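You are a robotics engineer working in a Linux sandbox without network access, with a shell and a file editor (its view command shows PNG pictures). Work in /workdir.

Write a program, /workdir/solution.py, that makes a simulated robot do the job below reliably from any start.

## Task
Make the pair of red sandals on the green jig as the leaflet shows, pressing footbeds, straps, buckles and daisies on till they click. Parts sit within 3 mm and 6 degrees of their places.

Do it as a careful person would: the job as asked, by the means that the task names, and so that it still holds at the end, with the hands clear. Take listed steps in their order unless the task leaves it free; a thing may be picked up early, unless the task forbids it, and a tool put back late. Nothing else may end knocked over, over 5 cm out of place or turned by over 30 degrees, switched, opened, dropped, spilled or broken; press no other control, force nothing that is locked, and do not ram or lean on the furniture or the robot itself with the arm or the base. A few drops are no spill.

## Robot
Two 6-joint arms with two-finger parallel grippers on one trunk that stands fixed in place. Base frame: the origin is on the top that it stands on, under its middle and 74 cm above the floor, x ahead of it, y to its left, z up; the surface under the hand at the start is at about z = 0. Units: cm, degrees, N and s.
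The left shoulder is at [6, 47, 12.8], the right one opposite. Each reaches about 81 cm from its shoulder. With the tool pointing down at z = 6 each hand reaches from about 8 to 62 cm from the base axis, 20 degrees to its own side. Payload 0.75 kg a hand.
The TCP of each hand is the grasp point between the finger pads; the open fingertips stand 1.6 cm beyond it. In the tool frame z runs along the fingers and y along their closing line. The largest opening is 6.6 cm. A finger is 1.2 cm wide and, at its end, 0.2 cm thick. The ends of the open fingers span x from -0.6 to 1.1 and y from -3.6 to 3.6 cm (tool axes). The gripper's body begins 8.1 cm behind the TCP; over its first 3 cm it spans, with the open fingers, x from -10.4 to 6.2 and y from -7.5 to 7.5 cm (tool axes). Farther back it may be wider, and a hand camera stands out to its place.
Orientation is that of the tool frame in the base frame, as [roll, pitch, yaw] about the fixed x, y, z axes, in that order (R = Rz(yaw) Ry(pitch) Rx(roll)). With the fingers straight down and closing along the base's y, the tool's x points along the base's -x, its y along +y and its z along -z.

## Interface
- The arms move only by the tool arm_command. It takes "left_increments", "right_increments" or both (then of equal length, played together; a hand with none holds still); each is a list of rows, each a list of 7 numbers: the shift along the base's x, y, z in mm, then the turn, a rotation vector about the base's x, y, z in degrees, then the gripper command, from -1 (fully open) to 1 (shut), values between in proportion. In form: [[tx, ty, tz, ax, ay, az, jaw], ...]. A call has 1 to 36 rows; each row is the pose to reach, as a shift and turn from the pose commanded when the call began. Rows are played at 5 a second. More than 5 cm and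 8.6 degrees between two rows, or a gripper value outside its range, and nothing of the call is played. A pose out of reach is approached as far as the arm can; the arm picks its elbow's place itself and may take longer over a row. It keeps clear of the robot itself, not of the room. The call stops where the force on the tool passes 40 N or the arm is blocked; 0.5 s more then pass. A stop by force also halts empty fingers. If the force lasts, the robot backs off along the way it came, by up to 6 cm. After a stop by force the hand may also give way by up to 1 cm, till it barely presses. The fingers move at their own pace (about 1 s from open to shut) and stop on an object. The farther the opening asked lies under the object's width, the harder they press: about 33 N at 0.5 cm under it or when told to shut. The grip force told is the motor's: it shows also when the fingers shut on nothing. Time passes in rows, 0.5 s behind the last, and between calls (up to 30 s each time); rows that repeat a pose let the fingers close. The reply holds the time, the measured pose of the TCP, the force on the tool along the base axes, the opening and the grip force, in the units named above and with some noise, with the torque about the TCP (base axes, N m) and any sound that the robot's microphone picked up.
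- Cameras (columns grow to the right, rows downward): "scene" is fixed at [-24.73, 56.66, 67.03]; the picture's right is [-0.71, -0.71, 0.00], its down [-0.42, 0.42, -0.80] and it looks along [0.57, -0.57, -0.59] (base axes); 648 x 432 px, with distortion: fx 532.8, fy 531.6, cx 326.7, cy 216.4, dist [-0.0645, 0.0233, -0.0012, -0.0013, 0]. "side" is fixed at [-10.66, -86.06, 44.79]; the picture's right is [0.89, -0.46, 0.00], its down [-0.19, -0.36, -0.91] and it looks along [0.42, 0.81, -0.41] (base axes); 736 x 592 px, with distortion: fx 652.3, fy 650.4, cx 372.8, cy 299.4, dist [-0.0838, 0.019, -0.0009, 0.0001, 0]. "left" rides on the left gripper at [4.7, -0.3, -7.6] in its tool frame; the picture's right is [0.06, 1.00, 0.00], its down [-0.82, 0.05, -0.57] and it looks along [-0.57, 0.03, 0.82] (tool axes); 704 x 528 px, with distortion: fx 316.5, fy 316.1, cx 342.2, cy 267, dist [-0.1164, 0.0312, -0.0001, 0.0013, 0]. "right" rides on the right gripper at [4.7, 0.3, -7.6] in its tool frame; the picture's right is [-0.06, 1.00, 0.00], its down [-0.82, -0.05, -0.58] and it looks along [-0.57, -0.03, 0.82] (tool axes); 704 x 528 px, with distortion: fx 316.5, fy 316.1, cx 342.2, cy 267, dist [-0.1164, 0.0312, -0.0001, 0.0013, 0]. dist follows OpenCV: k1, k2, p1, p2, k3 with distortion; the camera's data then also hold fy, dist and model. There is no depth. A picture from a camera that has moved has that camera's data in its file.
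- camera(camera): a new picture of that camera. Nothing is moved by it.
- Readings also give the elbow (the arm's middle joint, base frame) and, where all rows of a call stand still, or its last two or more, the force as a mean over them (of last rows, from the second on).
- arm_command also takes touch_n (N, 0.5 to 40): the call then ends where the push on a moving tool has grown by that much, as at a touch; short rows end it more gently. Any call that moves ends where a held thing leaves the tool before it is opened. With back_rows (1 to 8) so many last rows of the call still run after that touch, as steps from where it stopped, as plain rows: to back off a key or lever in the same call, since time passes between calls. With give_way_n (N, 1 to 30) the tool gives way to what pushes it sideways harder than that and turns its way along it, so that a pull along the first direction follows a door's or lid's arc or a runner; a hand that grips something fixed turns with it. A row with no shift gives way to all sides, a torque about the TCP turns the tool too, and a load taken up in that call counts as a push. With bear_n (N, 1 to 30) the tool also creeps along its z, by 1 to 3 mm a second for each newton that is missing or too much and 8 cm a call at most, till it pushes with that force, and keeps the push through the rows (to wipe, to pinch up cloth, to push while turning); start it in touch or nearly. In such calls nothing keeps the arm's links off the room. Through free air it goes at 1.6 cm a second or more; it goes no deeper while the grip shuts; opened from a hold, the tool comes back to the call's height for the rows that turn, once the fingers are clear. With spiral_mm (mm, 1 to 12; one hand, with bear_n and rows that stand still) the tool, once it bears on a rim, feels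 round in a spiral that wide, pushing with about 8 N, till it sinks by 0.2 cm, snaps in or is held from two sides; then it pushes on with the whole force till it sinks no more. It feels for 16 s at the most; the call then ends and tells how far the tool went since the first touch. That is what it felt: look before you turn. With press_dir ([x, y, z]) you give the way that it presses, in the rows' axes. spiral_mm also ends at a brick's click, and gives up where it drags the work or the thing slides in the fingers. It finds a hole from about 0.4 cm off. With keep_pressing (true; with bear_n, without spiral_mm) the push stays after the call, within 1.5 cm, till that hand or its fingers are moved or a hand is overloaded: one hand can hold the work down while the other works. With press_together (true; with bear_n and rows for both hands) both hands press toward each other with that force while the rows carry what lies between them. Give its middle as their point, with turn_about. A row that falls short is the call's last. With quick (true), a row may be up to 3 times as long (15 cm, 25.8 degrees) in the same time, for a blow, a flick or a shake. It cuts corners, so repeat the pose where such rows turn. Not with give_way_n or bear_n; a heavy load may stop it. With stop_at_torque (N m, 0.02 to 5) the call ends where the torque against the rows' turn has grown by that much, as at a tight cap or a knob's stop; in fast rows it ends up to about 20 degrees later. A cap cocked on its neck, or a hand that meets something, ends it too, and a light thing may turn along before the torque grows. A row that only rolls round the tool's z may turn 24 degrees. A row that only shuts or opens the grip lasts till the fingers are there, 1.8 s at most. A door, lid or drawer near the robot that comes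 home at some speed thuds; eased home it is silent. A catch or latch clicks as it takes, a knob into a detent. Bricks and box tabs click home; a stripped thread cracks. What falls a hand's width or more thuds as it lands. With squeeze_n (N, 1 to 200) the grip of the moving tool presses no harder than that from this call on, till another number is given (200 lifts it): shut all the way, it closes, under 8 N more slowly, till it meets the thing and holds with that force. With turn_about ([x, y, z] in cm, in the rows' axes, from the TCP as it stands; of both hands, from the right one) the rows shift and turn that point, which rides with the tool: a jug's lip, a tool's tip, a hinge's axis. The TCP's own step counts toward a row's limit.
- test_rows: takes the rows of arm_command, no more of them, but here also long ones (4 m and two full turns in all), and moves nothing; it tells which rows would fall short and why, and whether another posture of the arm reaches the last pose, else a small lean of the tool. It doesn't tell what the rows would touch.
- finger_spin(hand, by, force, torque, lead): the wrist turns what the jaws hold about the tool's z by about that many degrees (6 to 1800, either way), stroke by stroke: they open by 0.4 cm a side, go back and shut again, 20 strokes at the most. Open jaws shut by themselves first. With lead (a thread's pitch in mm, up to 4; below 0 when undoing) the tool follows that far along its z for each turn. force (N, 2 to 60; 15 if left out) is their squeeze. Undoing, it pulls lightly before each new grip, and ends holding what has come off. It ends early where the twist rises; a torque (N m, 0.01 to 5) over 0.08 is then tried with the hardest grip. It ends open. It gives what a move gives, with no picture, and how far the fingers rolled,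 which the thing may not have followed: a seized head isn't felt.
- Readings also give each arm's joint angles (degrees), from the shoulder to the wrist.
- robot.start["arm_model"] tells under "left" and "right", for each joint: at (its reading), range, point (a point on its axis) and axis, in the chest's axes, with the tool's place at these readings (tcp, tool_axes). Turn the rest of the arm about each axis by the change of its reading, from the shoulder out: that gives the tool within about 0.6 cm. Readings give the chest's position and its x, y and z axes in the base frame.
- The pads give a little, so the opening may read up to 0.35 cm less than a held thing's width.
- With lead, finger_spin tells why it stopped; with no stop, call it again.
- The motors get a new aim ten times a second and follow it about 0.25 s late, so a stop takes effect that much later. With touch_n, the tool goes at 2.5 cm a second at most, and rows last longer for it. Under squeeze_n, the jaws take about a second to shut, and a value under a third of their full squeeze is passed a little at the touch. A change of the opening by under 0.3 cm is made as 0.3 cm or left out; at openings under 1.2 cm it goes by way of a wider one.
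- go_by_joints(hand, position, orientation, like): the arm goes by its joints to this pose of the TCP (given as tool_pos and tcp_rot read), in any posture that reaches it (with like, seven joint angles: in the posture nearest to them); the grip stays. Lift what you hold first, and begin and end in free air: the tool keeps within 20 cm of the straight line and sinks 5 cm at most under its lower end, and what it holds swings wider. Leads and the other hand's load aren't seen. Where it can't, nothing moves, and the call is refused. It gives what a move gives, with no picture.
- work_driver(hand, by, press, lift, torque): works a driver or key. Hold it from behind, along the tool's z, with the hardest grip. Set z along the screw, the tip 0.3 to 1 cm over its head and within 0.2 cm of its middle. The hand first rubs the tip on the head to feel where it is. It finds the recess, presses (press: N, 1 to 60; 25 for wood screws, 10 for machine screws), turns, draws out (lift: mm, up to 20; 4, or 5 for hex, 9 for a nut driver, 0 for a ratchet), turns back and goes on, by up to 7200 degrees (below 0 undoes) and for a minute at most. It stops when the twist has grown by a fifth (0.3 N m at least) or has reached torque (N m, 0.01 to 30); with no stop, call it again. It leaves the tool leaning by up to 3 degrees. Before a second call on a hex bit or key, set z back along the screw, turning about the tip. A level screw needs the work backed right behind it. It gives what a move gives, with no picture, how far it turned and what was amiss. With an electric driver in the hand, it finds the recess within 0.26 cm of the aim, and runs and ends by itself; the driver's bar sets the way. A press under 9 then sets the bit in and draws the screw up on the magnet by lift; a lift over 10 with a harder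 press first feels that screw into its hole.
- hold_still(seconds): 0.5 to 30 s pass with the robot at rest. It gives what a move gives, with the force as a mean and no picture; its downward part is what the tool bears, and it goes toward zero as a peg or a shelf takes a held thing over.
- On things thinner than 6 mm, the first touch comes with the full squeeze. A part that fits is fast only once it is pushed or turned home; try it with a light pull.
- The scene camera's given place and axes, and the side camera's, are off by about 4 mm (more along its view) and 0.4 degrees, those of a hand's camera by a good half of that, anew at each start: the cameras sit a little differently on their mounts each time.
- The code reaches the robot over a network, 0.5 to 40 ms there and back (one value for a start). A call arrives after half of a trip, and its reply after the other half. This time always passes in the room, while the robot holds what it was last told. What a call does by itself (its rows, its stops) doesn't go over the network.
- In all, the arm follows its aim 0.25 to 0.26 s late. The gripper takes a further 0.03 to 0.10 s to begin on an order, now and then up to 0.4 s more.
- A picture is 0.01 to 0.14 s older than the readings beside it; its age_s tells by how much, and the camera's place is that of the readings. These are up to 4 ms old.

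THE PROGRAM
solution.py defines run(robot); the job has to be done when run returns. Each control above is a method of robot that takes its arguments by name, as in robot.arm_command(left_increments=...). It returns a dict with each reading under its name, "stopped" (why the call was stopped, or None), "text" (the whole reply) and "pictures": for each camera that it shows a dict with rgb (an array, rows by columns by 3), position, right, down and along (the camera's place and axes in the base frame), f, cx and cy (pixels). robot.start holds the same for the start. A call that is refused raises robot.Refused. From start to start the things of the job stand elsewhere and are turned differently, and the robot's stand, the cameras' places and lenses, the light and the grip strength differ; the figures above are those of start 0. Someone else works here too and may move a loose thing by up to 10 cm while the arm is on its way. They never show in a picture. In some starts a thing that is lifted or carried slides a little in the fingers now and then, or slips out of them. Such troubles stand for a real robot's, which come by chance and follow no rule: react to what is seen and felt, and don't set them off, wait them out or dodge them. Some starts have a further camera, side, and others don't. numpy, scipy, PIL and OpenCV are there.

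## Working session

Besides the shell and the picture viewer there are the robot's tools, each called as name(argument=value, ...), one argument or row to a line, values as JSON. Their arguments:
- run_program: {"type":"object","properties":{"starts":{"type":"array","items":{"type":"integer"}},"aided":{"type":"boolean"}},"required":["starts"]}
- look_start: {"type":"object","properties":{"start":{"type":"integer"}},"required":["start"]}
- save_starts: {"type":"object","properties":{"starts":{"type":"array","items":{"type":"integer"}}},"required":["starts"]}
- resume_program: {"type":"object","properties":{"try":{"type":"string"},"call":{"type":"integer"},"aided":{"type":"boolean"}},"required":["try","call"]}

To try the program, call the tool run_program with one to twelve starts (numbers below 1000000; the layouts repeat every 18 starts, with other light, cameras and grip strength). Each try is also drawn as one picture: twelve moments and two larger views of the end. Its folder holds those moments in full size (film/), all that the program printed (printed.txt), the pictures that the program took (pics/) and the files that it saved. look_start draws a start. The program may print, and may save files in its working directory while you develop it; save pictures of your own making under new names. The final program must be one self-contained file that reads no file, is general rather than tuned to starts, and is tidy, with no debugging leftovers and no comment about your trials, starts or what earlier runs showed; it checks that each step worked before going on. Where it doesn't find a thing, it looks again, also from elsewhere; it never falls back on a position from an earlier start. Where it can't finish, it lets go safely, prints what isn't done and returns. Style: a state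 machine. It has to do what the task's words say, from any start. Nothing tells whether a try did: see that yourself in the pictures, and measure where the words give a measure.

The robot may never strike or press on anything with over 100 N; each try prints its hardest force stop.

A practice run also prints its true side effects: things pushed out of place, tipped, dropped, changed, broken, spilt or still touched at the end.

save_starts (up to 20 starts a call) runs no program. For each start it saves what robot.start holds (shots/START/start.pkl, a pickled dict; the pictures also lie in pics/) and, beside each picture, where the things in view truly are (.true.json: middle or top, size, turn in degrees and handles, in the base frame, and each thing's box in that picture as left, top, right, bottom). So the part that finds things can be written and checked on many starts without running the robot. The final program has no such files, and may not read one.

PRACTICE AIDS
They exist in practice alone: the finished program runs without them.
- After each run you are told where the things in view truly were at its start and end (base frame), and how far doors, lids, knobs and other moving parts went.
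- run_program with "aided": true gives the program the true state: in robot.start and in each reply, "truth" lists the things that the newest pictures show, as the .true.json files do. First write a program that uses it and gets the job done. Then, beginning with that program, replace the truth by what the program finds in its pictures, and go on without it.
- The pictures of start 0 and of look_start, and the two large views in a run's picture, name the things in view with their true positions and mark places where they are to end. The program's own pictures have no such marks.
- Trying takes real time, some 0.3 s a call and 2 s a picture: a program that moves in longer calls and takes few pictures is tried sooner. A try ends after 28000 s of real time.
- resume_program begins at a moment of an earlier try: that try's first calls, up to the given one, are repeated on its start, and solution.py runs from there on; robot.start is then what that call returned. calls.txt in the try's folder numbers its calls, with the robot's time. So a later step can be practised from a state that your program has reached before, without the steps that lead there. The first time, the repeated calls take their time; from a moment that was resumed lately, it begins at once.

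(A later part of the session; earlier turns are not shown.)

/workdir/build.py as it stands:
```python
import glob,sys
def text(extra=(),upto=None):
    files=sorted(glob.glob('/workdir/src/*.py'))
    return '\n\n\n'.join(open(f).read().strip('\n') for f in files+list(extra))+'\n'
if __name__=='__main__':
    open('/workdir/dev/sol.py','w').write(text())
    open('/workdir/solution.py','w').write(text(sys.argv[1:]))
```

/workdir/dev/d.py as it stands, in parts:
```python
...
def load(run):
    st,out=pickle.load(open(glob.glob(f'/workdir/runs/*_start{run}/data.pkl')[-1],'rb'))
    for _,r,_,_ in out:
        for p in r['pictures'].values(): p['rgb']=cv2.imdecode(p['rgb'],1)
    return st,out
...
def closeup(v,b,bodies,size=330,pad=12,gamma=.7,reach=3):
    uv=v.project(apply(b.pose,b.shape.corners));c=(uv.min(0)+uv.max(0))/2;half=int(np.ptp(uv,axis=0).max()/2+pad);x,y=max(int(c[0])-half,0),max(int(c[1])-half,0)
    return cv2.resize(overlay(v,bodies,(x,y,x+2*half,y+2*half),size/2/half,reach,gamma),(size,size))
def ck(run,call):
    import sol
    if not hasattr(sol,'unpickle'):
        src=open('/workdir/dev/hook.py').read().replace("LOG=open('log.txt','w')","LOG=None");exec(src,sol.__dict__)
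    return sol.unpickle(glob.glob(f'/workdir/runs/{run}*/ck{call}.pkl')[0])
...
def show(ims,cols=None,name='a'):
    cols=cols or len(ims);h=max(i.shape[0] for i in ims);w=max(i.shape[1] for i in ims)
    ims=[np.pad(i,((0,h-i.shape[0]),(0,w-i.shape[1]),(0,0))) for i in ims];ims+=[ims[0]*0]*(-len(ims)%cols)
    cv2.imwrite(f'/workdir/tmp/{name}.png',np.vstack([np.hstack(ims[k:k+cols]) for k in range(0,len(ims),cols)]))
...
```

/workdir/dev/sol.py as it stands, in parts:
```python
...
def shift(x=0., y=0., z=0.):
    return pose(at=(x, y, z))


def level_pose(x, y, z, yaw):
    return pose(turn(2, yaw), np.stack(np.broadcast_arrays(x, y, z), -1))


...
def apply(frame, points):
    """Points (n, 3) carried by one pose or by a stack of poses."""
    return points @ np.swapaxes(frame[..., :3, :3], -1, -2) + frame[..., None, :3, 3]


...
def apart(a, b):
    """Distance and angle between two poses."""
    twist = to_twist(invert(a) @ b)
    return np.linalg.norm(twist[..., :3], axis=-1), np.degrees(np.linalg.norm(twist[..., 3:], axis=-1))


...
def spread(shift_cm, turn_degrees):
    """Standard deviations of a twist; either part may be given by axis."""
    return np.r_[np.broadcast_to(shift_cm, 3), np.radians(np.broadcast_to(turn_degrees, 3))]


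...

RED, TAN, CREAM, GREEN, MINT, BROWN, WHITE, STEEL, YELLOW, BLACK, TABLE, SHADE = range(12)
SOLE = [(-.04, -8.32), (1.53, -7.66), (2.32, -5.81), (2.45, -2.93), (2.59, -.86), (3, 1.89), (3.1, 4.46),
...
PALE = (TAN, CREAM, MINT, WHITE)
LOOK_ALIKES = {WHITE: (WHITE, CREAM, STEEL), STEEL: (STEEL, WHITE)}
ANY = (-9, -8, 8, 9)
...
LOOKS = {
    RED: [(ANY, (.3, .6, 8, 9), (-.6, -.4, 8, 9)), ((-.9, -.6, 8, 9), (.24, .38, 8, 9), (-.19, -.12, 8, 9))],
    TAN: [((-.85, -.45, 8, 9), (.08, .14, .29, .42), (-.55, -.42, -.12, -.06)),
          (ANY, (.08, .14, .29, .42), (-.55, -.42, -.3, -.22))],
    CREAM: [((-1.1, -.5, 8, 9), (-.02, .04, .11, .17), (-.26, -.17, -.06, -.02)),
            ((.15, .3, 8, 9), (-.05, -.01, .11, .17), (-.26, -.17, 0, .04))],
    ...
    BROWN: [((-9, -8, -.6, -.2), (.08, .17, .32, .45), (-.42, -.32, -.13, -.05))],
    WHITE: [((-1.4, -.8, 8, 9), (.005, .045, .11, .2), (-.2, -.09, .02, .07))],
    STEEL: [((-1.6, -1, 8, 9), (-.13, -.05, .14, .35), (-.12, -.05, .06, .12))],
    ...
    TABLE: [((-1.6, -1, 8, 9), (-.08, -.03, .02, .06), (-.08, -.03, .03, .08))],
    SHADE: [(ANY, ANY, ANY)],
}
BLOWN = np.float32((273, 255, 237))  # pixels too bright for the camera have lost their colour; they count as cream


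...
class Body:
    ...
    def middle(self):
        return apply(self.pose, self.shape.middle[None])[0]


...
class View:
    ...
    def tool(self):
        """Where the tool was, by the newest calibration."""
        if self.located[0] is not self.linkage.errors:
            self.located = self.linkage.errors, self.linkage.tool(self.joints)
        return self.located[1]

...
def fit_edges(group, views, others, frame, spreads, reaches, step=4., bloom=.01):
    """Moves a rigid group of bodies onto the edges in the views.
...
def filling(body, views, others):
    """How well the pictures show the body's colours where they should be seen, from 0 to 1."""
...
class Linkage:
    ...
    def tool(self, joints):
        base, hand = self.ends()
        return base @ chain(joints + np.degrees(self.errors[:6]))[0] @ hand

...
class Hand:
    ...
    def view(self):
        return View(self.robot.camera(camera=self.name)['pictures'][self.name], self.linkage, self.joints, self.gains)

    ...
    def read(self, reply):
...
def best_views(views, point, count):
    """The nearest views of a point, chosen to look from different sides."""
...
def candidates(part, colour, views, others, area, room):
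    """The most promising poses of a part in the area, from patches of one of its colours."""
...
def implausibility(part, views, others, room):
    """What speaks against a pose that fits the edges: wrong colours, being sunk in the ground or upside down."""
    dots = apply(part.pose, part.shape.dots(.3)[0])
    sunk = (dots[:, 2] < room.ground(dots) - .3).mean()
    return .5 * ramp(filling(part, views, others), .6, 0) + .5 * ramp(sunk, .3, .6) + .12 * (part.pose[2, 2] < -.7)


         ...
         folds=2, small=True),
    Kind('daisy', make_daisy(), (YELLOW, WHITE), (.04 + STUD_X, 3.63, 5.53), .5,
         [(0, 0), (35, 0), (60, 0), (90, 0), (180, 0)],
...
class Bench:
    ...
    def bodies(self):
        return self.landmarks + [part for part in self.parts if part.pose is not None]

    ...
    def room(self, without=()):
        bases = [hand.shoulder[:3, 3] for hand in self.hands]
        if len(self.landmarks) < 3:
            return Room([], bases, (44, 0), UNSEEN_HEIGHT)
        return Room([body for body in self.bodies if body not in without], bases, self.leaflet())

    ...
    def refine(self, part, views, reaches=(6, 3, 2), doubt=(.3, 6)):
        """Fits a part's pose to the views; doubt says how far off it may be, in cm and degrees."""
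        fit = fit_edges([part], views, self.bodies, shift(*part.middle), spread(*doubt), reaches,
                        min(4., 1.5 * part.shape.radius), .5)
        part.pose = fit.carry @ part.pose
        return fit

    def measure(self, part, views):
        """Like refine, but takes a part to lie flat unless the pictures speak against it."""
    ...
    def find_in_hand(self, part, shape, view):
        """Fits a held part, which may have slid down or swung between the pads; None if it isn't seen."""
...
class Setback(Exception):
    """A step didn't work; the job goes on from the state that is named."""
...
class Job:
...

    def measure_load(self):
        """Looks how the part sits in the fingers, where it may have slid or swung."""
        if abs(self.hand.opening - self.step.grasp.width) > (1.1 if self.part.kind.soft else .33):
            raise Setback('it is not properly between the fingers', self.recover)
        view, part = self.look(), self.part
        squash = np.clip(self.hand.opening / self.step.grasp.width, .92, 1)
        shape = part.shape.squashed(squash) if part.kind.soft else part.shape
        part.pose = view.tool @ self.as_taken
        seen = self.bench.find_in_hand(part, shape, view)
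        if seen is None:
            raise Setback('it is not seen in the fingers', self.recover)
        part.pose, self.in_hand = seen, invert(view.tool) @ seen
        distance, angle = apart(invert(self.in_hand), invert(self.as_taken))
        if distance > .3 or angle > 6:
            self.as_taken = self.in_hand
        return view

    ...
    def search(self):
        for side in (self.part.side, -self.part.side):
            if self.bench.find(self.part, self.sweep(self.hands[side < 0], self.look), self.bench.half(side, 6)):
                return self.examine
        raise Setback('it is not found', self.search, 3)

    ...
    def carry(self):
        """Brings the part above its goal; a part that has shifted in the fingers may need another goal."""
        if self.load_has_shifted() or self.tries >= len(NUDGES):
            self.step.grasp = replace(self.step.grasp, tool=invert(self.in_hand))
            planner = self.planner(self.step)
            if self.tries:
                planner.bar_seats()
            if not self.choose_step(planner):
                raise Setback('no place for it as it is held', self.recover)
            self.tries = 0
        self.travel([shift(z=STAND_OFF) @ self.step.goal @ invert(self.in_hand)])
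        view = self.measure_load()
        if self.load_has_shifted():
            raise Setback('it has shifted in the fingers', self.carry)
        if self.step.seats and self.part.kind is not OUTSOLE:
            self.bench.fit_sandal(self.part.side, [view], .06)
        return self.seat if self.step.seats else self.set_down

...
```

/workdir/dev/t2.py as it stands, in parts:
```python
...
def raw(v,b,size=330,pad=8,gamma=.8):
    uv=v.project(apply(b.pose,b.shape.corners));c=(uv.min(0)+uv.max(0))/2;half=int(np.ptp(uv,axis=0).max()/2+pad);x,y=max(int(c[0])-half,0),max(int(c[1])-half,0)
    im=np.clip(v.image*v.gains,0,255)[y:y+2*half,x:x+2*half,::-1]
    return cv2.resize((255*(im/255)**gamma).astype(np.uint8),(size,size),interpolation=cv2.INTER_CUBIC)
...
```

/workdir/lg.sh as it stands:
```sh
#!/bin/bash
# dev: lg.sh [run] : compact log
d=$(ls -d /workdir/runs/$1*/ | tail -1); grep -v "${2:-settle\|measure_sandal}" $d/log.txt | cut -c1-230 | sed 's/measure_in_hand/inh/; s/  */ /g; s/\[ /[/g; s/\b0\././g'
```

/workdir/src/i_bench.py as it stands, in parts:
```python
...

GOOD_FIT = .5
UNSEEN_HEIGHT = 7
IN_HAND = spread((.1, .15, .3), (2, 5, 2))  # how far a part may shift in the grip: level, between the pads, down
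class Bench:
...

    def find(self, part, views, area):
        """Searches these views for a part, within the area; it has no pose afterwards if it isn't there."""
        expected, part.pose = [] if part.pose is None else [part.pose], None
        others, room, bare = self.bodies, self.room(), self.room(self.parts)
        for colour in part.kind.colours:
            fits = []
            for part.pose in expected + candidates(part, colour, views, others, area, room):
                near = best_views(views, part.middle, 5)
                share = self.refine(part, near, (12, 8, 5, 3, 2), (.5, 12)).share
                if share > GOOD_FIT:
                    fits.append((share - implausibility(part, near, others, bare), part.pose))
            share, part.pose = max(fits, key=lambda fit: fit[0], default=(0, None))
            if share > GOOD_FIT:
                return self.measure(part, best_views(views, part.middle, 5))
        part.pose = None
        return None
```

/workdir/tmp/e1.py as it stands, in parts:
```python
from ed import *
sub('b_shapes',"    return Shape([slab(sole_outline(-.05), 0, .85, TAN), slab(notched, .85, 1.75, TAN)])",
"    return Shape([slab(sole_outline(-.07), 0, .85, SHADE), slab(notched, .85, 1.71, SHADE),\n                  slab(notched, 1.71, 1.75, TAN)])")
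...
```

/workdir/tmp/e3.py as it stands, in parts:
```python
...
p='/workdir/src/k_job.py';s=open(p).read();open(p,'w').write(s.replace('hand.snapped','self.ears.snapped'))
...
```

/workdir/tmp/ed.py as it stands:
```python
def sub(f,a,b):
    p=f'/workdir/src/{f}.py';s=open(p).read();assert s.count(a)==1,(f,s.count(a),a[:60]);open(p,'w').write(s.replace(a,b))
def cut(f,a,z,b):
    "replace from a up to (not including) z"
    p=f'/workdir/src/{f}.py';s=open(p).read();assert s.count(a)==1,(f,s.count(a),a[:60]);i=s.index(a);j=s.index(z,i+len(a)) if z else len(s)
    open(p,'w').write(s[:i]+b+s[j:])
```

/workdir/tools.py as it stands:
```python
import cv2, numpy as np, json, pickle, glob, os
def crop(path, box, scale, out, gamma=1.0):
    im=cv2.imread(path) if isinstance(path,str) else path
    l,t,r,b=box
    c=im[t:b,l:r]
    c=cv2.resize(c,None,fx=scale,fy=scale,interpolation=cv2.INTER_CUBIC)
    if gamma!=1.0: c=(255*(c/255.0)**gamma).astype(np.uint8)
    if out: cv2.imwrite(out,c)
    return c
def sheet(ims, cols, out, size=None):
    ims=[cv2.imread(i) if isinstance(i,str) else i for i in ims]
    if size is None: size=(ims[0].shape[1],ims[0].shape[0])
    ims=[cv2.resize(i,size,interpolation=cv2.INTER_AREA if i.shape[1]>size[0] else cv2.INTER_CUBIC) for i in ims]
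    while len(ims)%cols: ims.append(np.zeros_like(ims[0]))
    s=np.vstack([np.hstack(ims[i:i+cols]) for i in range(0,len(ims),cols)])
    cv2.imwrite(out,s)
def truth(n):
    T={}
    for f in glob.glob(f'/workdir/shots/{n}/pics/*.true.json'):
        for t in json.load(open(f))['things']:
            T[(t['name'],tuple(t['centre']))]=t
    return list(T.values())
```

```bash
cd /workdir && cat go.py dev/d.py dev/t2.py; cat dev/cfg.json; df -h /workdir | tail -1
```

```text
# dev: go.py key=value ... ; builds solution.py with the hook and dry-runs it up to the first robot call
import sys,json,os,subprocess,runpy,pickle,ast
cfg=json.load(open('/workdir/dev/cfg.json'))
for k in('from','call','until'): cfg.pop(k,None)
for a in sys.argv[1:]:
    k,v=a.split('=',1)
    try: cfg[k]=v if k=='from' else ast.literal_eval(v)
    except Exception: cfg[k]=v
json.dump(cfg,open('/workdir/dev/cfg.json','w'))
subprocess.run([sys.executable,'build.py','dev/hook.py'],cwd='/workdir')
os.chdir('/workdir/tmp')
class R:
    start=pickle.load(open('/workdir/shots/0/start.pkl','rb'));Refused=KeyError
    def __getattr__(s,k):
        def f(**kw): print('dry run ok:',k);sys.stdout.flush();os._exit(0)
        return f
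runpy.run_path('/workdir/solution.py')['run'](R());print(open('log.txt').read())
import sys; sys.path[:0]=['/workdir/dev','/workdir']
from sol import *
from tools import *
import time
np.set_printoptions(precision=2,suppress=True,linewidth=200)
class Stub:
    def __init__(s,start): s.start=start
def load(run):
    st,out=pickle.load(open(glob.glob(f'/workdir/runs/*_start{run}/data.pkl')[-1],'rb'))
    for _,r,_,_ in out:
        for p in r['pictures'].values(): p['rgb']=cv2.imdecode(p['rgb'],1)
    return st,out
def overlay(v,bodies,box=None,scale=1,reach=3,gamma=1.,mask=True):
    box=box or(0,0,*v.image.shape[1::-1]);img=np.clip(v.image*v.gains,0,255).astype(np.uint8)[:,:,::-1].copy()
    if mask: img[v.free==0,0]=np.maximum(img[v.free==0,0],90)
    im=crop(img,box,scale,None,gamma);A=[Aspect(v,b) for b in bodies]
    for a in A:
        P,n,c=a.outline(A,4.)
        if not len(P): continue
        uv=v.pixels(P);o,w=v.find_edges(uv,n,c,reach)
        for p,nn,oo,ww in zip(uv,n,o,w):
            f=lambda p:tuple((((p-box[:2]+.5)*scale-.5)*16).astype(int))
            if ww>.12: cv2.line(im,f(p),f(p+oo*nn),(0,255,255),1,cv2.LINE_AA,4)
            cv2.circle(im,f(p),14,(0,255,0) if ww>.12 else (255,0,255),-1,cv2.LINE_AA,4)
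    return im
def closeup(v,b,bodies,size=330,pad=12,gamma=.7,reach=3):
    uv=v.project(apply(b.pose,b.shape.corners));c=(uv.min(0)+uv.max(0))/2;half=int(np.ptp(uv,axis=0).max()/2+pad);x,y=max(int(c[0])-half,0),max(int(c[1])-half,0)
    return cv2.resize(overlay(v,bodies,(x,y,x+2*half,y+2*half),size/2/half,reach,gamma),(size,size))
def ck(run,call):
    import sol
    if not hasattr(sol,'unpickle'):
        src=open('/workdir/dev/hook.py').read().replace("LOG=open('log.txt','w')","LOG=None");exec(src,sol.__dict__)
    return sol.unpickle(glob.glob(f'/workdir/runs/{run}*/ck{call}.pkl')[0])
def tw(T): t=to_twist(T);return np.r_[t[:3],np.degrees(t[3:])].round(2)
def show(ims,cols=None,name='a'):
    cols=cols or len(ims);h=max(i.shape[0] for i in ims);w=max(i.shape[1] for i in ims)
    ims=[np.pad(i,((0,h-i.shape[0]),(0,w-i.shape[1]),(0,0))) for i in ims];ims+=[ims[0]*0]*(-len(ims)%cols)
    cv2.imwrite(f'/workdir/tmp/{name}.png',np.vstack([np.hstack(ims[k:k+cols]) for k in range(0,len(ims),cols)]))
import json
def picview(f,hand):
    pic=json.load(open(f+'.json'));pic['rgb']=cv2.imread(f+'.png')[:,:,::-1].copy()
    v=View(pic,hand.linkage,solve_chain(invert(hand.shoulder)@camera_pose(pic)@invert(hand.given_mount)),hand.gains)
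    v.hide_fingers(FINGER,hand.opening);return v
def tilt_of(frame): return np.degrees(np.arccos(np.clip(frame[..., 2, 2], -1, 1)))
from d import *
import os,re
ims=[]
def cks(run): return sorted(int(re.findall(r'ck(\d+)\.pkl',f)[0]) for f in glob.glob(f'/workdir/runs/{run}/ck[0-9]*.pkl'))
def raw(v,b,size=330,pad=8,gamma=.8):
    uv=v.project(apply(b.pose,b.shape.corners));c=(uv.min(0)+uv.max(0))/2;half=int(np.ptp(uv,axis=0).max()/2+pad);x,y=max(int(c[0])-half,0),max(int(c[1])-half,0)
    im=np.clip(v.image*v.gains,0,255)[y:y+2*half,x:x+2*half,::-1]
    return cv2.resize((255*(im/255)**gamma).astype(np.uint8),(size,size),interpolation=cv2.INTER_CUBIC)
if __name__=='__main__':
  for run in('023_start198','023_start202','023_start203'):
    n=0;m=0
    for c in cks(run):
        if c<620 or c>800: continue
        j=ck(run,c)
        if j.part.kind.name!='buckle': continue
        if j.in_hand is not None and n<2 and j.state.__name__ in('seat','set_down'):
            v=j.last_view;ims.append(raw(v,Body(j.part.shape,v.tool@j.in_hand)));n+=1
        if j.state.__name__=='plan' and m<2:
            ims.append(raw(j.views[m],j.part));m+=1
  show(ims[:12],4)
{"states": ["examine"], "ck": ["examine", "plan", "carry", "seat", "set_down", "inspect"], "patch": "/workdir/dev/patch1.py", "fails": [], "grid": [[0.2, 0], [0.27, 0], [0.34, 0], [0.41, 0], [0.48, 0], [0.55, 0], [0.62, 0], [0.7, 0], [0.38, 0.1], [0.38, 0.2], [0.38, 0.3], [0.38, -0.1], [0.38, -0.2], [0.38, -0.3]], "poses": [[-90, 15, 0], [-90, 45, 0], [-90, 90, 0]], "looks": [[90, 20], [90, 45], [90, 70]]}/dev/vda        252G   17G   66G  20% /
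```

```bash
cd /workdir && python go.py
```

```text
dry run ok: go_by_joints
```

run_program(
  starts=[9012,282],
  aided=true,
)

```text
start 9012: the program ran to its end; ended at 1600 s after 1086 calls; force stops 0; side effects: none; picture: runs/039_start9012/film.png
truly, at the start (base frame, cm): sandal jig middle [31.8, -6.1, 1.3], turned 173.0 degrees; left child outsole middle [40.2, 14.0, 2.3], turned -90.0 degrees; right child outsole middle [40.2, -24.0, 2.3], turned -90.0 degrees; left child footbed middle [40.2, 23.7, 2.4], turned -90.0 degrees; heel strap middle [26.7, 9.6, 2.9], turned -109.0 degrees; left instep strap middle [26.5, 22.5, 3.4], turned -90.0 degrees; buckle middle [22.5, 34.9, 1.2], turned 104.0 degrees; left toe strap middle [28.0, 31.9, 1.6], turned -33.0 degrees; daisy button middle [22.5, 25.8, 1.3], turned -47.0 degrees; right child footbed middle [40.2, -33.7, 2.4], turned -90.0 degrees; heel strap middle [26.2, -24.0, 3.1], turned -90.0 degrees; right instep strap middle [26.5, -32.5, 3.4], turned -90.0 degrees; buckle middle [41.0, -42.2, 1.2], turned -46.0 degrees; right toe strap middle [6.8, -32.2, 0.8], turned -124.0 degrees; daisy button middle [22.4, -45.7, 0.9], turned -65.0 degrees; left sandal board middle [36.0, 22.5, 0.8], turned -90.0 degrees
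truly, at the end (base frame, cm): sandal jig middle [31.8, -6.1, 1.3], turned 173.0 degrees; left child outsole middle [37.2, -6.9, 2.6], turned 173.0 degrees; right child outsole middle [26.3, -5.8, 2.6], turned 173.0 degrees; left child footbed middle [37.2, -6.9, 3.7], turned 173.0 degrees; heel strap middle [38.0, -0.9, 5.7], turned 172.0 degrees; left instep strap middle [37.3, -6.4, 6.1], turned 172.0 degrees; buckle middle [37.6, -6.5, 8.7], turned 171.0 degrees; left toe strap middle [36.7, -10.5, 5.6], turned 172.0 degrees; daisy button middle [14.5, 0.0, 0.5], turned 41.0 degrees; right child footbed middle [26.3, -5.8, 3.7], turned 173.0 degrees; heel strap middle [27.0, 0.2, 5.7], turned 173.0 degrees; right instep strap middle [26.3, -5.3, 6.1], turned 173.0 degrees; buckle middle [26.0, -5.3, 8.7], turned -6.0 degrees; right toe strap middle [25.9, -9.4, 5.5], turned 174.0 degrees; daisy button middle [22.4, -45.7, 0.9], turned -64.0 degrees; right sandal board middle [36.0, -32.5, 0.8], turned -90.0 degrees
right footbed: it has shifted in the fingers
left daisy: it is not seen in the fingers
left daisy: it is not where it was
left daisy: it is not where it was
left daisy: it is not where it was
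left daisy: no free way
left daisy: it is not where it was
left daisy: it is not where it was
left daisy: it is not where it was
left daisy: it is not where it was
left daisy: it is not where it was
left daisy: it is not where it was
left daisy: it is not where it was
left daisy: it is not where it was
left daisy: it is not where it was
left daisy: it is not where it was
left daisy: it is not where it was
left daisy: it is not where it was
Not done: left daisy, right daisy

start 282: the program ran to its end; ended at 1279 s after 830 calls; force stops 0; side effects: none; picture: runs/039_start282/film.png
truly, at the start (base frame, cm): sandal jig middle [31.8, -6.1, 1.3], turned 173.0 degrees; left child outsole middle [40.2, 14.0, 2.3], turned -90.0 degrees; right child outsole middle [40.2, -24.0, 2.3], turned -90.0 degrees; left child footbed middle [40.2, 23.7, 2.4], turned -90.0 degrees; heel strap middle [26.7, 9.6, 2.9], turned -109.0 degrees; left instep strap middle [26.5, 22.5, 3.4], turned -90.0 degrees; buckle middle [22.5, 34.9, 1.2], turned 104.0 degrees; left toe strap middle [28.0, 31.9, 1.6], turned -33.0 degrees; daisy button middle [22.5, 25.8, 1.3], turned -47.0 degrees; right child footbed middle [40.2, -33.7, 2.4], turned -90.0 degrees; heel strap middle [26.2, -24.0, 3.1], turned -90.0 degrees; right instep strap middle [26.5, -32.5, 3.4], turned -90.0 degrees; buckle middle [41.0, -42.2, 1.2], turned -46.0 degrees; right toe strap middle [6.8, -32.2, 0.8], turned -124.0 degrees; daisy button middle [22.4, -45.7, 0.9], turned -65.0 degrees; left sandal board middle [36.0, 22.5, 0.8], turned -90.0 degrees
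truly, at the end (base frame, cm): sandal jig middle [31.8, -6.1, 1.3], turned 173.0 degrees; left child outsole middle [37.2, -6.9, 2.6], turned 172.0 degrees; right child outsole middle [26.3, -5.9, 2.6], turned 173.0 degrees; left child footbed middle [37.2, -6.9, 3.7], turned 172.0 degrees; heel strap middle [38.1, -0.9, 5.7], turned 172.0 degrees; left instep strap middle [37.4, -6.5, 6.1], turned 172.0 degrees; buckle middle [37.7, -6.5, 8.7], turned 171.0 degrees; left toe strap middle [36.7, -10.5, 5.6], turned 172.0 degrees; daisy button middle [37.0, -10.5, 7.7], turned -98.0 degrees; right child footbed middle [26.3, -5.9, 3.7], turned 173.0 degrees; heel strap middle [27.0, 0.1, 5.7], turned 174.0 degrees; right instep strap middle [26.3, -5.4, 6.1], turned 174.0 degrees; buckle middle [26.0, -5.4, 8.7], turned -6.0 degrees; right toe strap middle [26.0, -9.5, 5.5], turned 174.0 degrees; daisy button middle [25.7, -9.5, 7.7], turned -140.0 degrees; right sandal board middle [36.0, -32.5, 0.8], turned -90.0 degrees
right toe strap: out of reach
left daisy: it is not seen in the fingers
Both sandals are made.
```

```bash
cd /workdir && ./lg.sh 039_start9012 | grep -A70 -m1 "examine left daisy" | cut -c1-170; ls runs/039_start9012 | grep ckfail | tr '\n' ' '; echo; ./lg.sh 039_start282 | grep -A30 -m1 "examine left daisy" | cut -c1-170; cat dev/patch1.py
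```

```text
[733] examine left daisy
 examine .67 f0.47 true [22.4, 26.2, 1.3] y-47.0 t0 me [22.03 26.07 1.24] y-48 t0
 choose_step left w1.9 tilt 0>0 [14. . .]
 measure_load .80 [.07 -. -.08 -.24 .39 .49] o1.8
 not in hand .28/.38
!! [758] carry left daisy: Setback it is not seen in the fingers
[764] examine left daisy
!! [774] examine left daisy: Setback it is not where it was
[786] examine left daisy
!! [793] examine left daisy: Setback it is not where it was
[805] examine left daisy
!! [811] examine left daisy: Setback it is not where it was
[824] examine left daisy
!! [824] examine left daisy: Blocked no free way
[825] examine left daisy
!! [833] examine left daisy: Setback it is not where it was
[845] examine left daisy
!! [852] examine left daisy: Setback it is not where it was
[864] examine left daisy
!! [871] examine left daisy: Setback it is not where it was
[883] examine left daisy
!! [889] examine left daisy: Setback it is not where it was
[902] examine left daisy
!! [909] examine left daisy: Setback it is not where it was
[921] examine left daisy
!! [927] examine left daisy: Setback it is not where it was
[978] examine left daisy
!! [984] examine left daisy: Setback it is not where it was
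[997] examine left daisy
!! [1007] examine left daisy: Setback it is not where it was
[1019] examine left daisy
!! [1025] examine left daisy: Setback it is not where it was
[1038] examine left daisy
!! [1045] examine left daisy: Setback it is not where it was
[1057] examine left daisy
!! [1063] examine left daisy: Setback it is not where it was
[1075] examine left daisy
!! [1082] examine left daisy: Setback it is not where it was
end 1086 1600.2 cpu 191 MB 509 missing ['left daisy', 'right daisy']
ckfail1007.pkl ckfail1025.pkl ckfail1045.pkl ckfail1063.pkl ckfail1082.pkl ckfail268.pkl ckfail758.pkl ckfail774.pkl ckfail793.pkl ckfail811.pkl ckfail833.pkl ckfail852.pkl ckfail871.pkl ckfail889.pkl ckfail909.pkl ckfail927.pkl ckfail984.pkl 
[717] examine left daisy
 examine .81 f0.76 true [22.5, 25.8, 1.3] y-47.0 t0 me [22.12 25.76 1.23] y88 t0
 choose_step left w1.9 tilt 0>0 [14. . .]
 measure_load .84 [.01 .02 -.16 .58 .04 -.04] o1.79
 not in hand .19/.24
!! [742] carry left daisy: Setback it is not seen in the fingers
[748] examine left daisy
 examine .68 f0.64 true [14.6, .1, .5] y-96.0 t0 me [14.14 .02 .46] y129 t0
 choose_step right w1.9 tilt 15>15 True
 measure_load .65/.65 [.04 -. .16 -.51 .34 -1. ] o1.86
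 measure_load .80 [.08 -.02 .08 -.08 -.06 2.09] o1.86
 measure_load .77 [.08 -.04 .09 -.84 -.07 2.07] o1.86
 push [-.07 . .22] 4:11/-.13 [-.04 . ] SNAP
 inspect .95 [.01 -.02 -.03 -.12 1.11 -.73] sandal [.06 -.1 -1.07] true [37.0, -10.5, 7.7] y-98.0 t0 me [36.49 -10.79 7.76] y127 t0
[790] examine right daisy
 examine .79 f0.78 true [22.4, -45.7, .9] y-64.0 t37 me [21.86 -45.96 .88] y14 t35
 choose_step right w1.9 tilt 21>30 True
 measure_load .82 [.05 -.06 -.01 -.8 -.31 .23] o1.79
 measure_load .83 [.04 -. -.08 .13 -.3 -.46] o1.79
 measure_load .78 [.04 -.01 -.07 -.07 -.43 -.03] o1.79
 push [-.07 -.09 .14] 4:9/-.01 [-.01 -.1 ] SNAP
 inspect .92 [.04 -.07 -.02 -.49 -.34 .51] sandal [.05 .21 .56] true [25.7, -9.5, 7.7] y-140.0 t0 me [25.2 -9.68 7.76] y-52 t0
end 830 1278.7 cpu 146 MB 490 missing []
def fe(*a,f=fit_edges,**k):
    r=f(*a,**k);JOB.fits=(getattr(JOB,'fits',[])+[r])[-60:];JOB.nfit=getattr(JOB,'nfit',0)+1;return r
fit_edges=fe
def fih(b,part,shape,view,f=Bench.find_in_hand):
    n=getattr(JOB,'nfit',0);r=f(b,part,shape,view);n=JOB.nfit-n;JOB.last_view=view
    JOB.load=f"{JOB.fits[-n].share:.2f}"+(f"/{max(x.share for x in JOB.fits[-n:]):.2f}" if n>1 else '')
    if r is None: log('   not in hand',JOB.load)
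    return r
Bench.find_in_hand=fih
def rf(b,part,views,*a,f=Bench.refine,**k):
    p=part.pose;r=f(b,part,views,*a,**k);JOB.refined=(getattr(JOB,'refined',[])+[(r.share,r.count,tw(invert(p)@part.pose))])[-4:];return r
Bench.refine=rf
wrap(Job,'measure_load',lambda s,r:f"{s.load} {tw(s.in_hand@s.step.grasp.tool)} o{s.hand.opening}")
def lk(s,r):
    s.recent=(getattr(s,'recent',[])+[r])[-3:]
    known=s.__dict__.setdefault('known',{})
    for t in s.spy.seen:
        c=t.get('centre') or t.get('top')
        if c is None: continue
        old=known.setdefault(t['name'],[])
        if not old or min(np.linalg.norm(np.subtract(o,c)) for o in old)>.45:
            if old and not(s.part and s.part.kind.name.split()[0] in t['name']) and (len(old)>1 or t['name'] not in('buckle','daisy button','heel strap')): log('   MOVED',s.spy.n,t['name'],old[-1],c)
            old.append(c)
wrap(Job,'look',lk)
wrap(Job,'examine',lambda s,r:r and f"{fit_edges([s.part],s.views,s.bench.bodies,s.part.pose,spread(.01,.01),(2,),bloom=.5).share:.2f} f{filling(s.part,s.views,s.bench.bodies):.2f} "+truth_of(s.spy,s.part))
wrap(Job,'inspect',lambda s,r:r and f"{s.refined[-1][0]:.2f} {s.refined[-1][2]} sandal {tw(shift(*-FOOTPRINT*(s.part.side,1,1))@s.bench.sandal(s.part.side)[0].on_jig)[[0,1,5]]} "+truth_of(s.spy,s.part))
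wrap(Job,'choose_step',lambda s,r,p:r and f"{s.step.hand.name} w{s.step.grasp.width} tilt {180-tilt_of(s.part.pose@s.step.grasp.tool):.0f}>{180-tilt_of(s.step.goal@s.step.grasp.tool):.0f} {s.step.seats or s.step.goal[:3,3]}")
def push(h,contact,force,f=Hand.push):
    if force<=PRESSES[0]: h.trace=[(h.tool-contact)[:3,3].round(2)]
    f(h,contact,force);h.trace.append(f"{force:.0f}:{h.force[2]:.0f}/{(h.tool-contact)[2,3]:.2f}")
    if force==2: log('   push',*h.trace)
Hand.push=push
def pus(s,contact,high,f=Job.press_until_snap):
    f(s,contact,high);h=s.hand;log('   push',*h.trace,(h.tool-contact)[:2,3].round(2),'SNAP' if h.ears.snapped else '-')
Job.press_until_snap=pus
wrap(Job,'holds_fast',lambda s,r:r or None)
def sweep(s,hand,take,f=Job.sweep):
    def t():
        v=take();s.__dict__.setdefault('truths',{}).update({(x['name'],str(x.get('centre'))):x for x in s.spy.seen});return v
    r=f(s,hand,t)
    if s.part is None: s.__dict__.setdefault('sweeps',{})[hand.name]=r
    return r
Job.sweep=sweep
def sv(s,r):
    Pk(open('cksurvey.pkl','wb')).dump(s);del s.sweeps
    return 'missing '+str([p.name for p in s.bench.parts if p.pose is None])
wrap(Job,'survey',sv)
```

```bash
cd /workdir && cat > dev/t30.py <<'E'
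from t2 import *
import sol
ims=[]
for c in (774,793,811,852):
    j=ck('039_start9012',f'fail{c}');p=j.part
    p.pose=None
    best=[]
    for yaw in range(0,45,9):
        p.pose=level_pose(14.1,-.1,0,yaw)
        f=j.bench.refine(p,j.views,(12,8,5,3,2),(.5,(.1,.1,12)));best.append((f.share,p.pose,f.count))
    s,p.pose,n=max(best,key=lambda b:b[0])
    print(c,[round(b[0],2) for b in best],p.middle,n,filling(p,j.views,j.bench.bodies),j.hand.gains)
    for v in j.views: ims+= [raw(v,p,300,gamma=1),closeup(v,p,j.bench.bodies[:3]+[p],300,8,1.)]
show(ims,4)
E
cd dev && python t30.py
```

```text
774 [np.float64(0.55), np.float64(0.54), np.float64(0.53), np.float64(0.53), np.float64(0.54)] [14.1  -0.18  0.42] 247 0.3401864486861669 [0.74 0.71 0.76]
793 [np.float64(0.45), np.float64(0.46), np.float64(0.46), np.float64(0.45), np.float64(0.46)] [14.1  -0.16  0.41] 243 0.2751879374635507 [0.74 0.71 0.76]
811 [np.float64(0.56), np.float64(0.55), np.float64(0.55), np.float64(0.56), np.float64(0.56)] [14.12 -0.2   0.47] 247 0.4281065569159651 [0.74 0.71 0.76]
852 [np.float64(0.39), np.float64(0.37), np.float64(0.27), np.float64(0.31), np.float64(0.41)] [14.09 -0.16  0.43] 241 0.1469006010290212 [0.74 0.71 0.76]
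```

View /workdir/tmp/a.png

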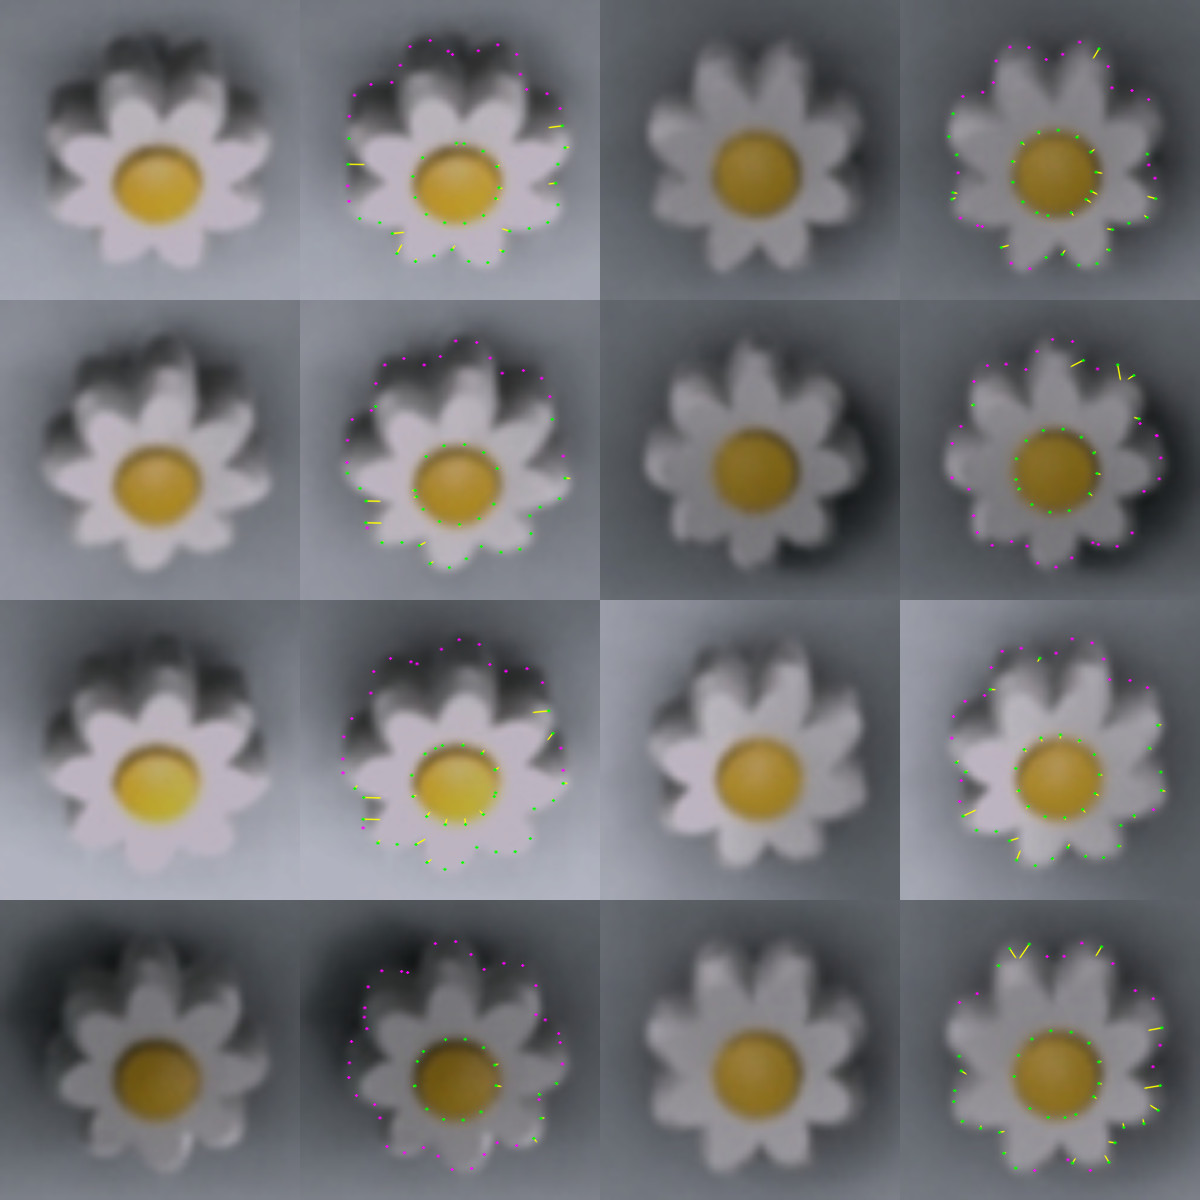

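```bash
cd /workdir && cat > dev/t31.py <<'E'
from t2 import *
import sol,pickle
# gather daisy checkpoints
out=[]
for d in sorted(glob.glob('/workdir/runs/0[23][0-9]_start*')):
    run=os.path.basename(d)
    if int(run[:3])<27 or not os.path.exists(d+'/log.txt'): continue
    L=open(d+'/log.txt').read();m=re.search(r'\[(\d+)\] examine left daisy',L)
    if not m: continue
    for f in glob.glob(d+'/ck*.pkl'):
        k=re.findall(r'ck((?:fail)?(\d+))\.pkl',f)
        if k and int(k[0][1])>int(m[1]):
            try: j=ck(run,k[0][0])
            except Exception as e: continue
            if j.part.kind.name!='daisy': continue
            st=j.state.__name__
            if st=='plan' or (st=='examine' and 'fail' in k[0][0]): out.append((run,k[0][0],'lie'))
            elif j.in_hand is not None and st in('carry','seat','set_down') and hasattr(j,'last_view'): out.append((run,k[0][0],'hand'))
pickle.dump(out,open('/workdir/tmp/daisies.pkl','wb'));print(len(out),sum(o[2]=='lie' for o in out))
E
cd dev && time python t31.py
```

```text
263 100
real	0m18.132s
user	0m16.512s
sys	0m1.057s
```

```bash
cd /workdir && cat > dev/t32.py <<'E'
from t2 import *
import sol,pickle,copy
items=pickle.load(open('/workdir/tmp/daisies.pkl','rb'))
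strict=list(LOOKS[WHITE]);variants={'old':strict,'len':strict+LOOKS[TABLE],'wide':[((-1.6,-1,8,9),(-.08,-.03,.11,.2),(-.2,-.09,.03,.08))]}
res=[]
for run,c,what in items:
    j=ck(run,c);p=j.part;row=[]
    if what=='lie':
        P=p.pose if p.pose is not None else None
        if P is None:
            if run!='039_start9012': continue
            P=level_pose(14.1,-.1,0,20)
        for name,box in variants.items():
            sol.LOOKS[WHITE]=box;p.pose=shift(.1,.1,.05)@P
            f=j.bench.refine(p,j.views,(12,8,5,3,2),(.5,12));others=[b for b in j.bench.bodies if b is not p]
            net=f.share-implausibility(p,j.views,others,j.bench.room(j.bench.parts))
            j.bench.measure(p,j.views)
            row.append((net,p.middle,p.pose))
        res.append((what,run,c,P[2,3]<.4,row))
    else:
        v=j.last_view
        for name,box in variants.items():
            sol.LOOKS[WHITE]=box;p.pose=v.tool@j.as_taken
            seen=j.bench.find_in_hand(p,p.shape,v)
            if seen is None: row.append((0,np.zeros(3),None));continue
            p.pose=seen;f=fit_edges([p],[v],j.bench.bodies,seen,spread(.001,.001),(2,),2*p.shape.radius,.7)
            row.append((f.share,apply(invert(v.tool),p.middle[None])[0],seen))
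        res.append((what,run,c,v.tool[2,3]<9 and v.tool[0,3]<18,row))
pickle.dump(res,open('/workdir/tmp/dres.pkl','wb'))
for what in('lie','hand'):
  for table in(0,1):
    R=[r[4] for r in res if r[0]==what and r[3]==table]
    if not R: continue
    print(what,'table' if table else 'other',len(R))
    for k,name in enumerate(variants):
        s=np.array([r[k][0] for r in R]);ok=[r for r in R if r[0][2] is not None and r[k][2] is not None]
        d=np.array([r[k][1]-r[0][1] for r in ok]);a=np.array([apart(r[k][2],r[0][2])[1] for r in ok])
        print('  ',name,np.percentile(s,[0,10,50,90]),'diff mean',d.mean(0).round(3),'sd',d.std(0).round(3),'max',abs(d).max(0),'ang',np.percentile(a,[50,90,100]))
E
cd dev && time python t32.py
```

```text
lie other 66
   old [0.62 0.73 0.87 0.92] diff mean [0. 0. 0.] sd [0. 0. 0.] max [0. 0. 0.] ang [0. 0. 0.]
   len [0.55 0.78 0.88 0.92] diff mean [-0.  0. -0.] sd [0.01 0.01 0.01] max [0.04 0.04 0.09] ang [0.04 0.88 3.22]
   wide [0.56 0.78 0.88 0.94] diff mean [ 0.  0. -0.] sd [0.01 0.01 0.02] max [0.04 0.05 0.09] ang [0.06 0.9  3.24]
lie table 31
   old [-0.13  0.18  0.52  0.75] diff mean [0. 0. 0.] sd [0. 0. 0.] max [0. 0. 0.] ang [0. 0. 0.]
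   len [0.43 0.51 0.75 0.79] diff mean [ 0. -0. -0.] sd [0.   0.   0.01] max [0.01 0.01 0.02] ang [ 0.17 44.42 45.39]
   wide [0.43 0.49 0.77 0.81] diff mean [-0.  0. -0.] sd [0.01 0.02 0.01] max [0.07 0.09 0.02] ang [ 0.22 43.09 45.42]
hand other 140
   old [0.   0.67 0.78 0.86] diff mean [0. 0. 0.] sd [0. 0. 0.] max [0. 0. 0.] ang [0. 0. 0.]
   len [0.45 0.67 0.78 0.89] diff mean [-0. -0.  0.] sd [0.02 0.02 0.03] max [0.12 0.21 0.18] ang [ 0.04  0.47 11.61]
   wide [0.59 0.69 0.79 0.89] diff mean [-0. -0. -0.] sd [0.03 0.02 0.06] max [0.22 0.21 0.52] ang [ 0.09  0.62 28.9 ]
hand table 23
   old [0.   0.   0.64 0.81] diff mean [0. 0. 0.] sd [0. 0. 0.] max [0. 0. 0.] ang [0. 0. 0.]
   len [0.3  0.42 0.72 0.81] diff mean [ 0.01 -0.   -0.02] sd [0.01 0.   0.03] max [0.03 0.01 0.09] ang [0.37 0.62 2.58]
   wide [0.32 0.49 0.74 0.89] diff mean [-0.    0.   -0.02] sd [0.04 0.01 0.05] max [0.19 0.06 0.22] ang [ 0.34  0.97 28.08]
real	1m48.387s
user	2m21.463s
sys	0m1.559s
```

```bash
cd /workdir/tmp && cat > e50.py <<'E'
from ed import *
sub('b_shapes',"RED, TAN, CREAM, GREEN, MINT, BROWN, WHITE, STEEL, YELLOW, BLACK, TABLE, SHADE = range(12)","RED, TAN, CREAM, GREEN, MINT, BROWN, WHITE, STEEL, YELLOW, BLACK, TABLE, SHADE, IVORY = range(13)")
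sub('c_vision',"LOOK_ALIKES = {WHITE: (WHITE, CREAM, STEEL), STEEL: (STEEL, WHITE)}","LOOK_ALIKES = {IVORY: (WHITE, CREAM, STEEL), STEEL: (STEEL, WHITE)}")
sub('c_vision',"    WHITE: [((-1.4, -.8","    IVORY: [((-1.4, -.8")
sub('c_vision',"""    SHADE: [(ANY, ANY, ANY)],
}
""","""    SHADE: [(ANY, ANY, ANY)],
}
LOOKS[WHITE] = LOOKS[IVORY] + LOOKS[TABLE]  # petals look ivory in the light, but like the table in the shade
""")
sub('h_parts',"(YELLOW, WHITE)","(YELLOW, IVORY)")
sub('i_bench',"GOOD_FIT = .5\n","GOOD_FIT, FAIR_FIT = .5, .3\n")
cut('i_bench',"    def find(self, part, views, area):",None,'''    def find(self, part, views, area):
        """Searches these views for a part, within the area; it has no pose afterwards if it isn't there.

        Where the part was last known to be, a fair fit is enough.
        """
        expected, part.pose = [] if part.pose is None else [part.pose], None
        others, room, bare = self.bodies, self.room(), self.room(self.parts)
        best, best_pose = 0, None
        for colour in part.kind.colours:
            for part.pose in expected + candidates(part, colour, views, others, area, room):
                near = best_views(views, part.middle, 5)
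                share = self.refine(part, near, (12, 8, 5, 3, 2), (.5, 12)).share
                needed = FAIR_FIT if expected and apart(expected[0], part.pose)[0] < .7 else GOOD_FIT
                if share > max(best, needed):
                    share -= implausibility(part, near, others, bare)
                if share > max(best, needed):
                    best, best_pose = share, part.pose
            if best > GOOD_FIT:
                break
        part.pose = best_pose
        return best > 0 and self.measure(part, best_views(views, part.middle, 5))
''')
sub('k_job','''    def measure_load(self):
        """Looks how the part sits in the fingers, where it may have slid or swung."""
''','''    def measure_load(self, at_seat=False):
        """Looks how the part sits in the fingers, where it may have slid or swung.

        A small part may not show against the bare table; on its way, the opening vouches for it.
        """
''')
sub('k_job','''        if seen is None:
            raise Setback('it is not seen in the fingers', self.recover)
        part.pose, self.in_hand = seen, invert(view.tool) @ seen
''','''        if seen is not None:
            part.pose = seen
        elif at_seat or not part.kind.small:
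            raise Setback('it is not seen in the fingers', self.recover)
        self.in_hand = invert(view.tool) @ part.pose
''')
sub('k_job','''        view = self.measure_load()
        if part.kind is not OUTSOLE:''','''        view = self.measure_load(at_seat=True)
        if part.kind is not OUTSOLE:''')
E
cat ed.py; python e50.py && cd .. && sed -i 's/lambda s,r:f"{s.load}/lambda s,r,**k:f"{s.load}/' dev/patch1.py && python build.py && tail -25 src/i_bench.py; grep -n "WHITE" src/*.py | cut -c1-160
```

```text
def sub(f,a,b):
    p=f'/workdir/src/{f}.py';s=open(p).read();assert s.count(a)==1,(f,s.count(a),a[:60]);open(p,'w').write(s.replace(a,b))
def cut(f,a,z,b):
    "replace from a up to (not including) z"
    p=f'/workdir/src/{f}.py';s=open(p).read();assert s.count(a)==1,(f,s.count(a),a[:60]);i=s.index(a);j=s.index(z,i+len(a)) if z else len(s)
    open(p,'w').write(s[:i]+b+s[j:])
            rays = np.array([part.middle, Body(shape, seen).middle]) - view.pose[:3, 3]
            seen = shift(*unit(rays[1]) * min(0, .12 - np.diff(np.linalg.norm(rays, axis=1))[0])) @ seen
        return seen if share > .3 else None

    def find(self, part, views, area):
        """Searches these views for a part, within the area; it has no pose afterwards if it isn't there.

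        Where the part was last known to be, a fair fit is enough.
        """
        expected, part.pose = [] if part.pose is None else [part.pose], None
        others, room, bare = self.bodies, self.room(), self.room(self.parts)
        best, best_pose = 0, None
        for colour in part.kind.colours:
            for part.pose in expected + candidates(part, colour, views, others, area, room):
                near = best_views(views, part.middle, 5)
                share = self.refine(part, near, (12, 8, 5, 3, 2), (.5, 12)).share
                needed = FAIR_FIT if expected and apart(expected[0], part.pose)[0] < .7 else GOOD_FIT
                if share > max(best, needed):
                    share -= implausibility(part, near, others, bare)
                if share > max(best, needed):
                    best, best_pose = share, part.pose
            if best > GOOD_FIT:
                break
        part.pose = best_pose
        return best > 0 and self.measure(part, best_views(views, part.middle, 5))
src/b_shapes.py:4:RED, TAN, CREAM, GREEN, MINT, BROWN, WHITE, STEEL, YELLOW, BLACK, TABLE, SHADE, IVORY = range(13)
src/b_shapes.py:199:    return Shape([loft(rings, WHITE, triangulate(radii * rays)),
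src/c_vision.py:4:PALE = (TAN, CREAM, MINT, WHITE)
src/c_vision.py:5:LOOK_ALIKES = {IVORY: (WHITE, CREAM, STEEL), STEEL: (STEEL, WHITE)}
src/c_vision.py:24:LOOKS[WHITE] = LOOKS[IVORY] + LOOKS[TABLE]  # petals look ivory in the light, but like the table in the shade
```

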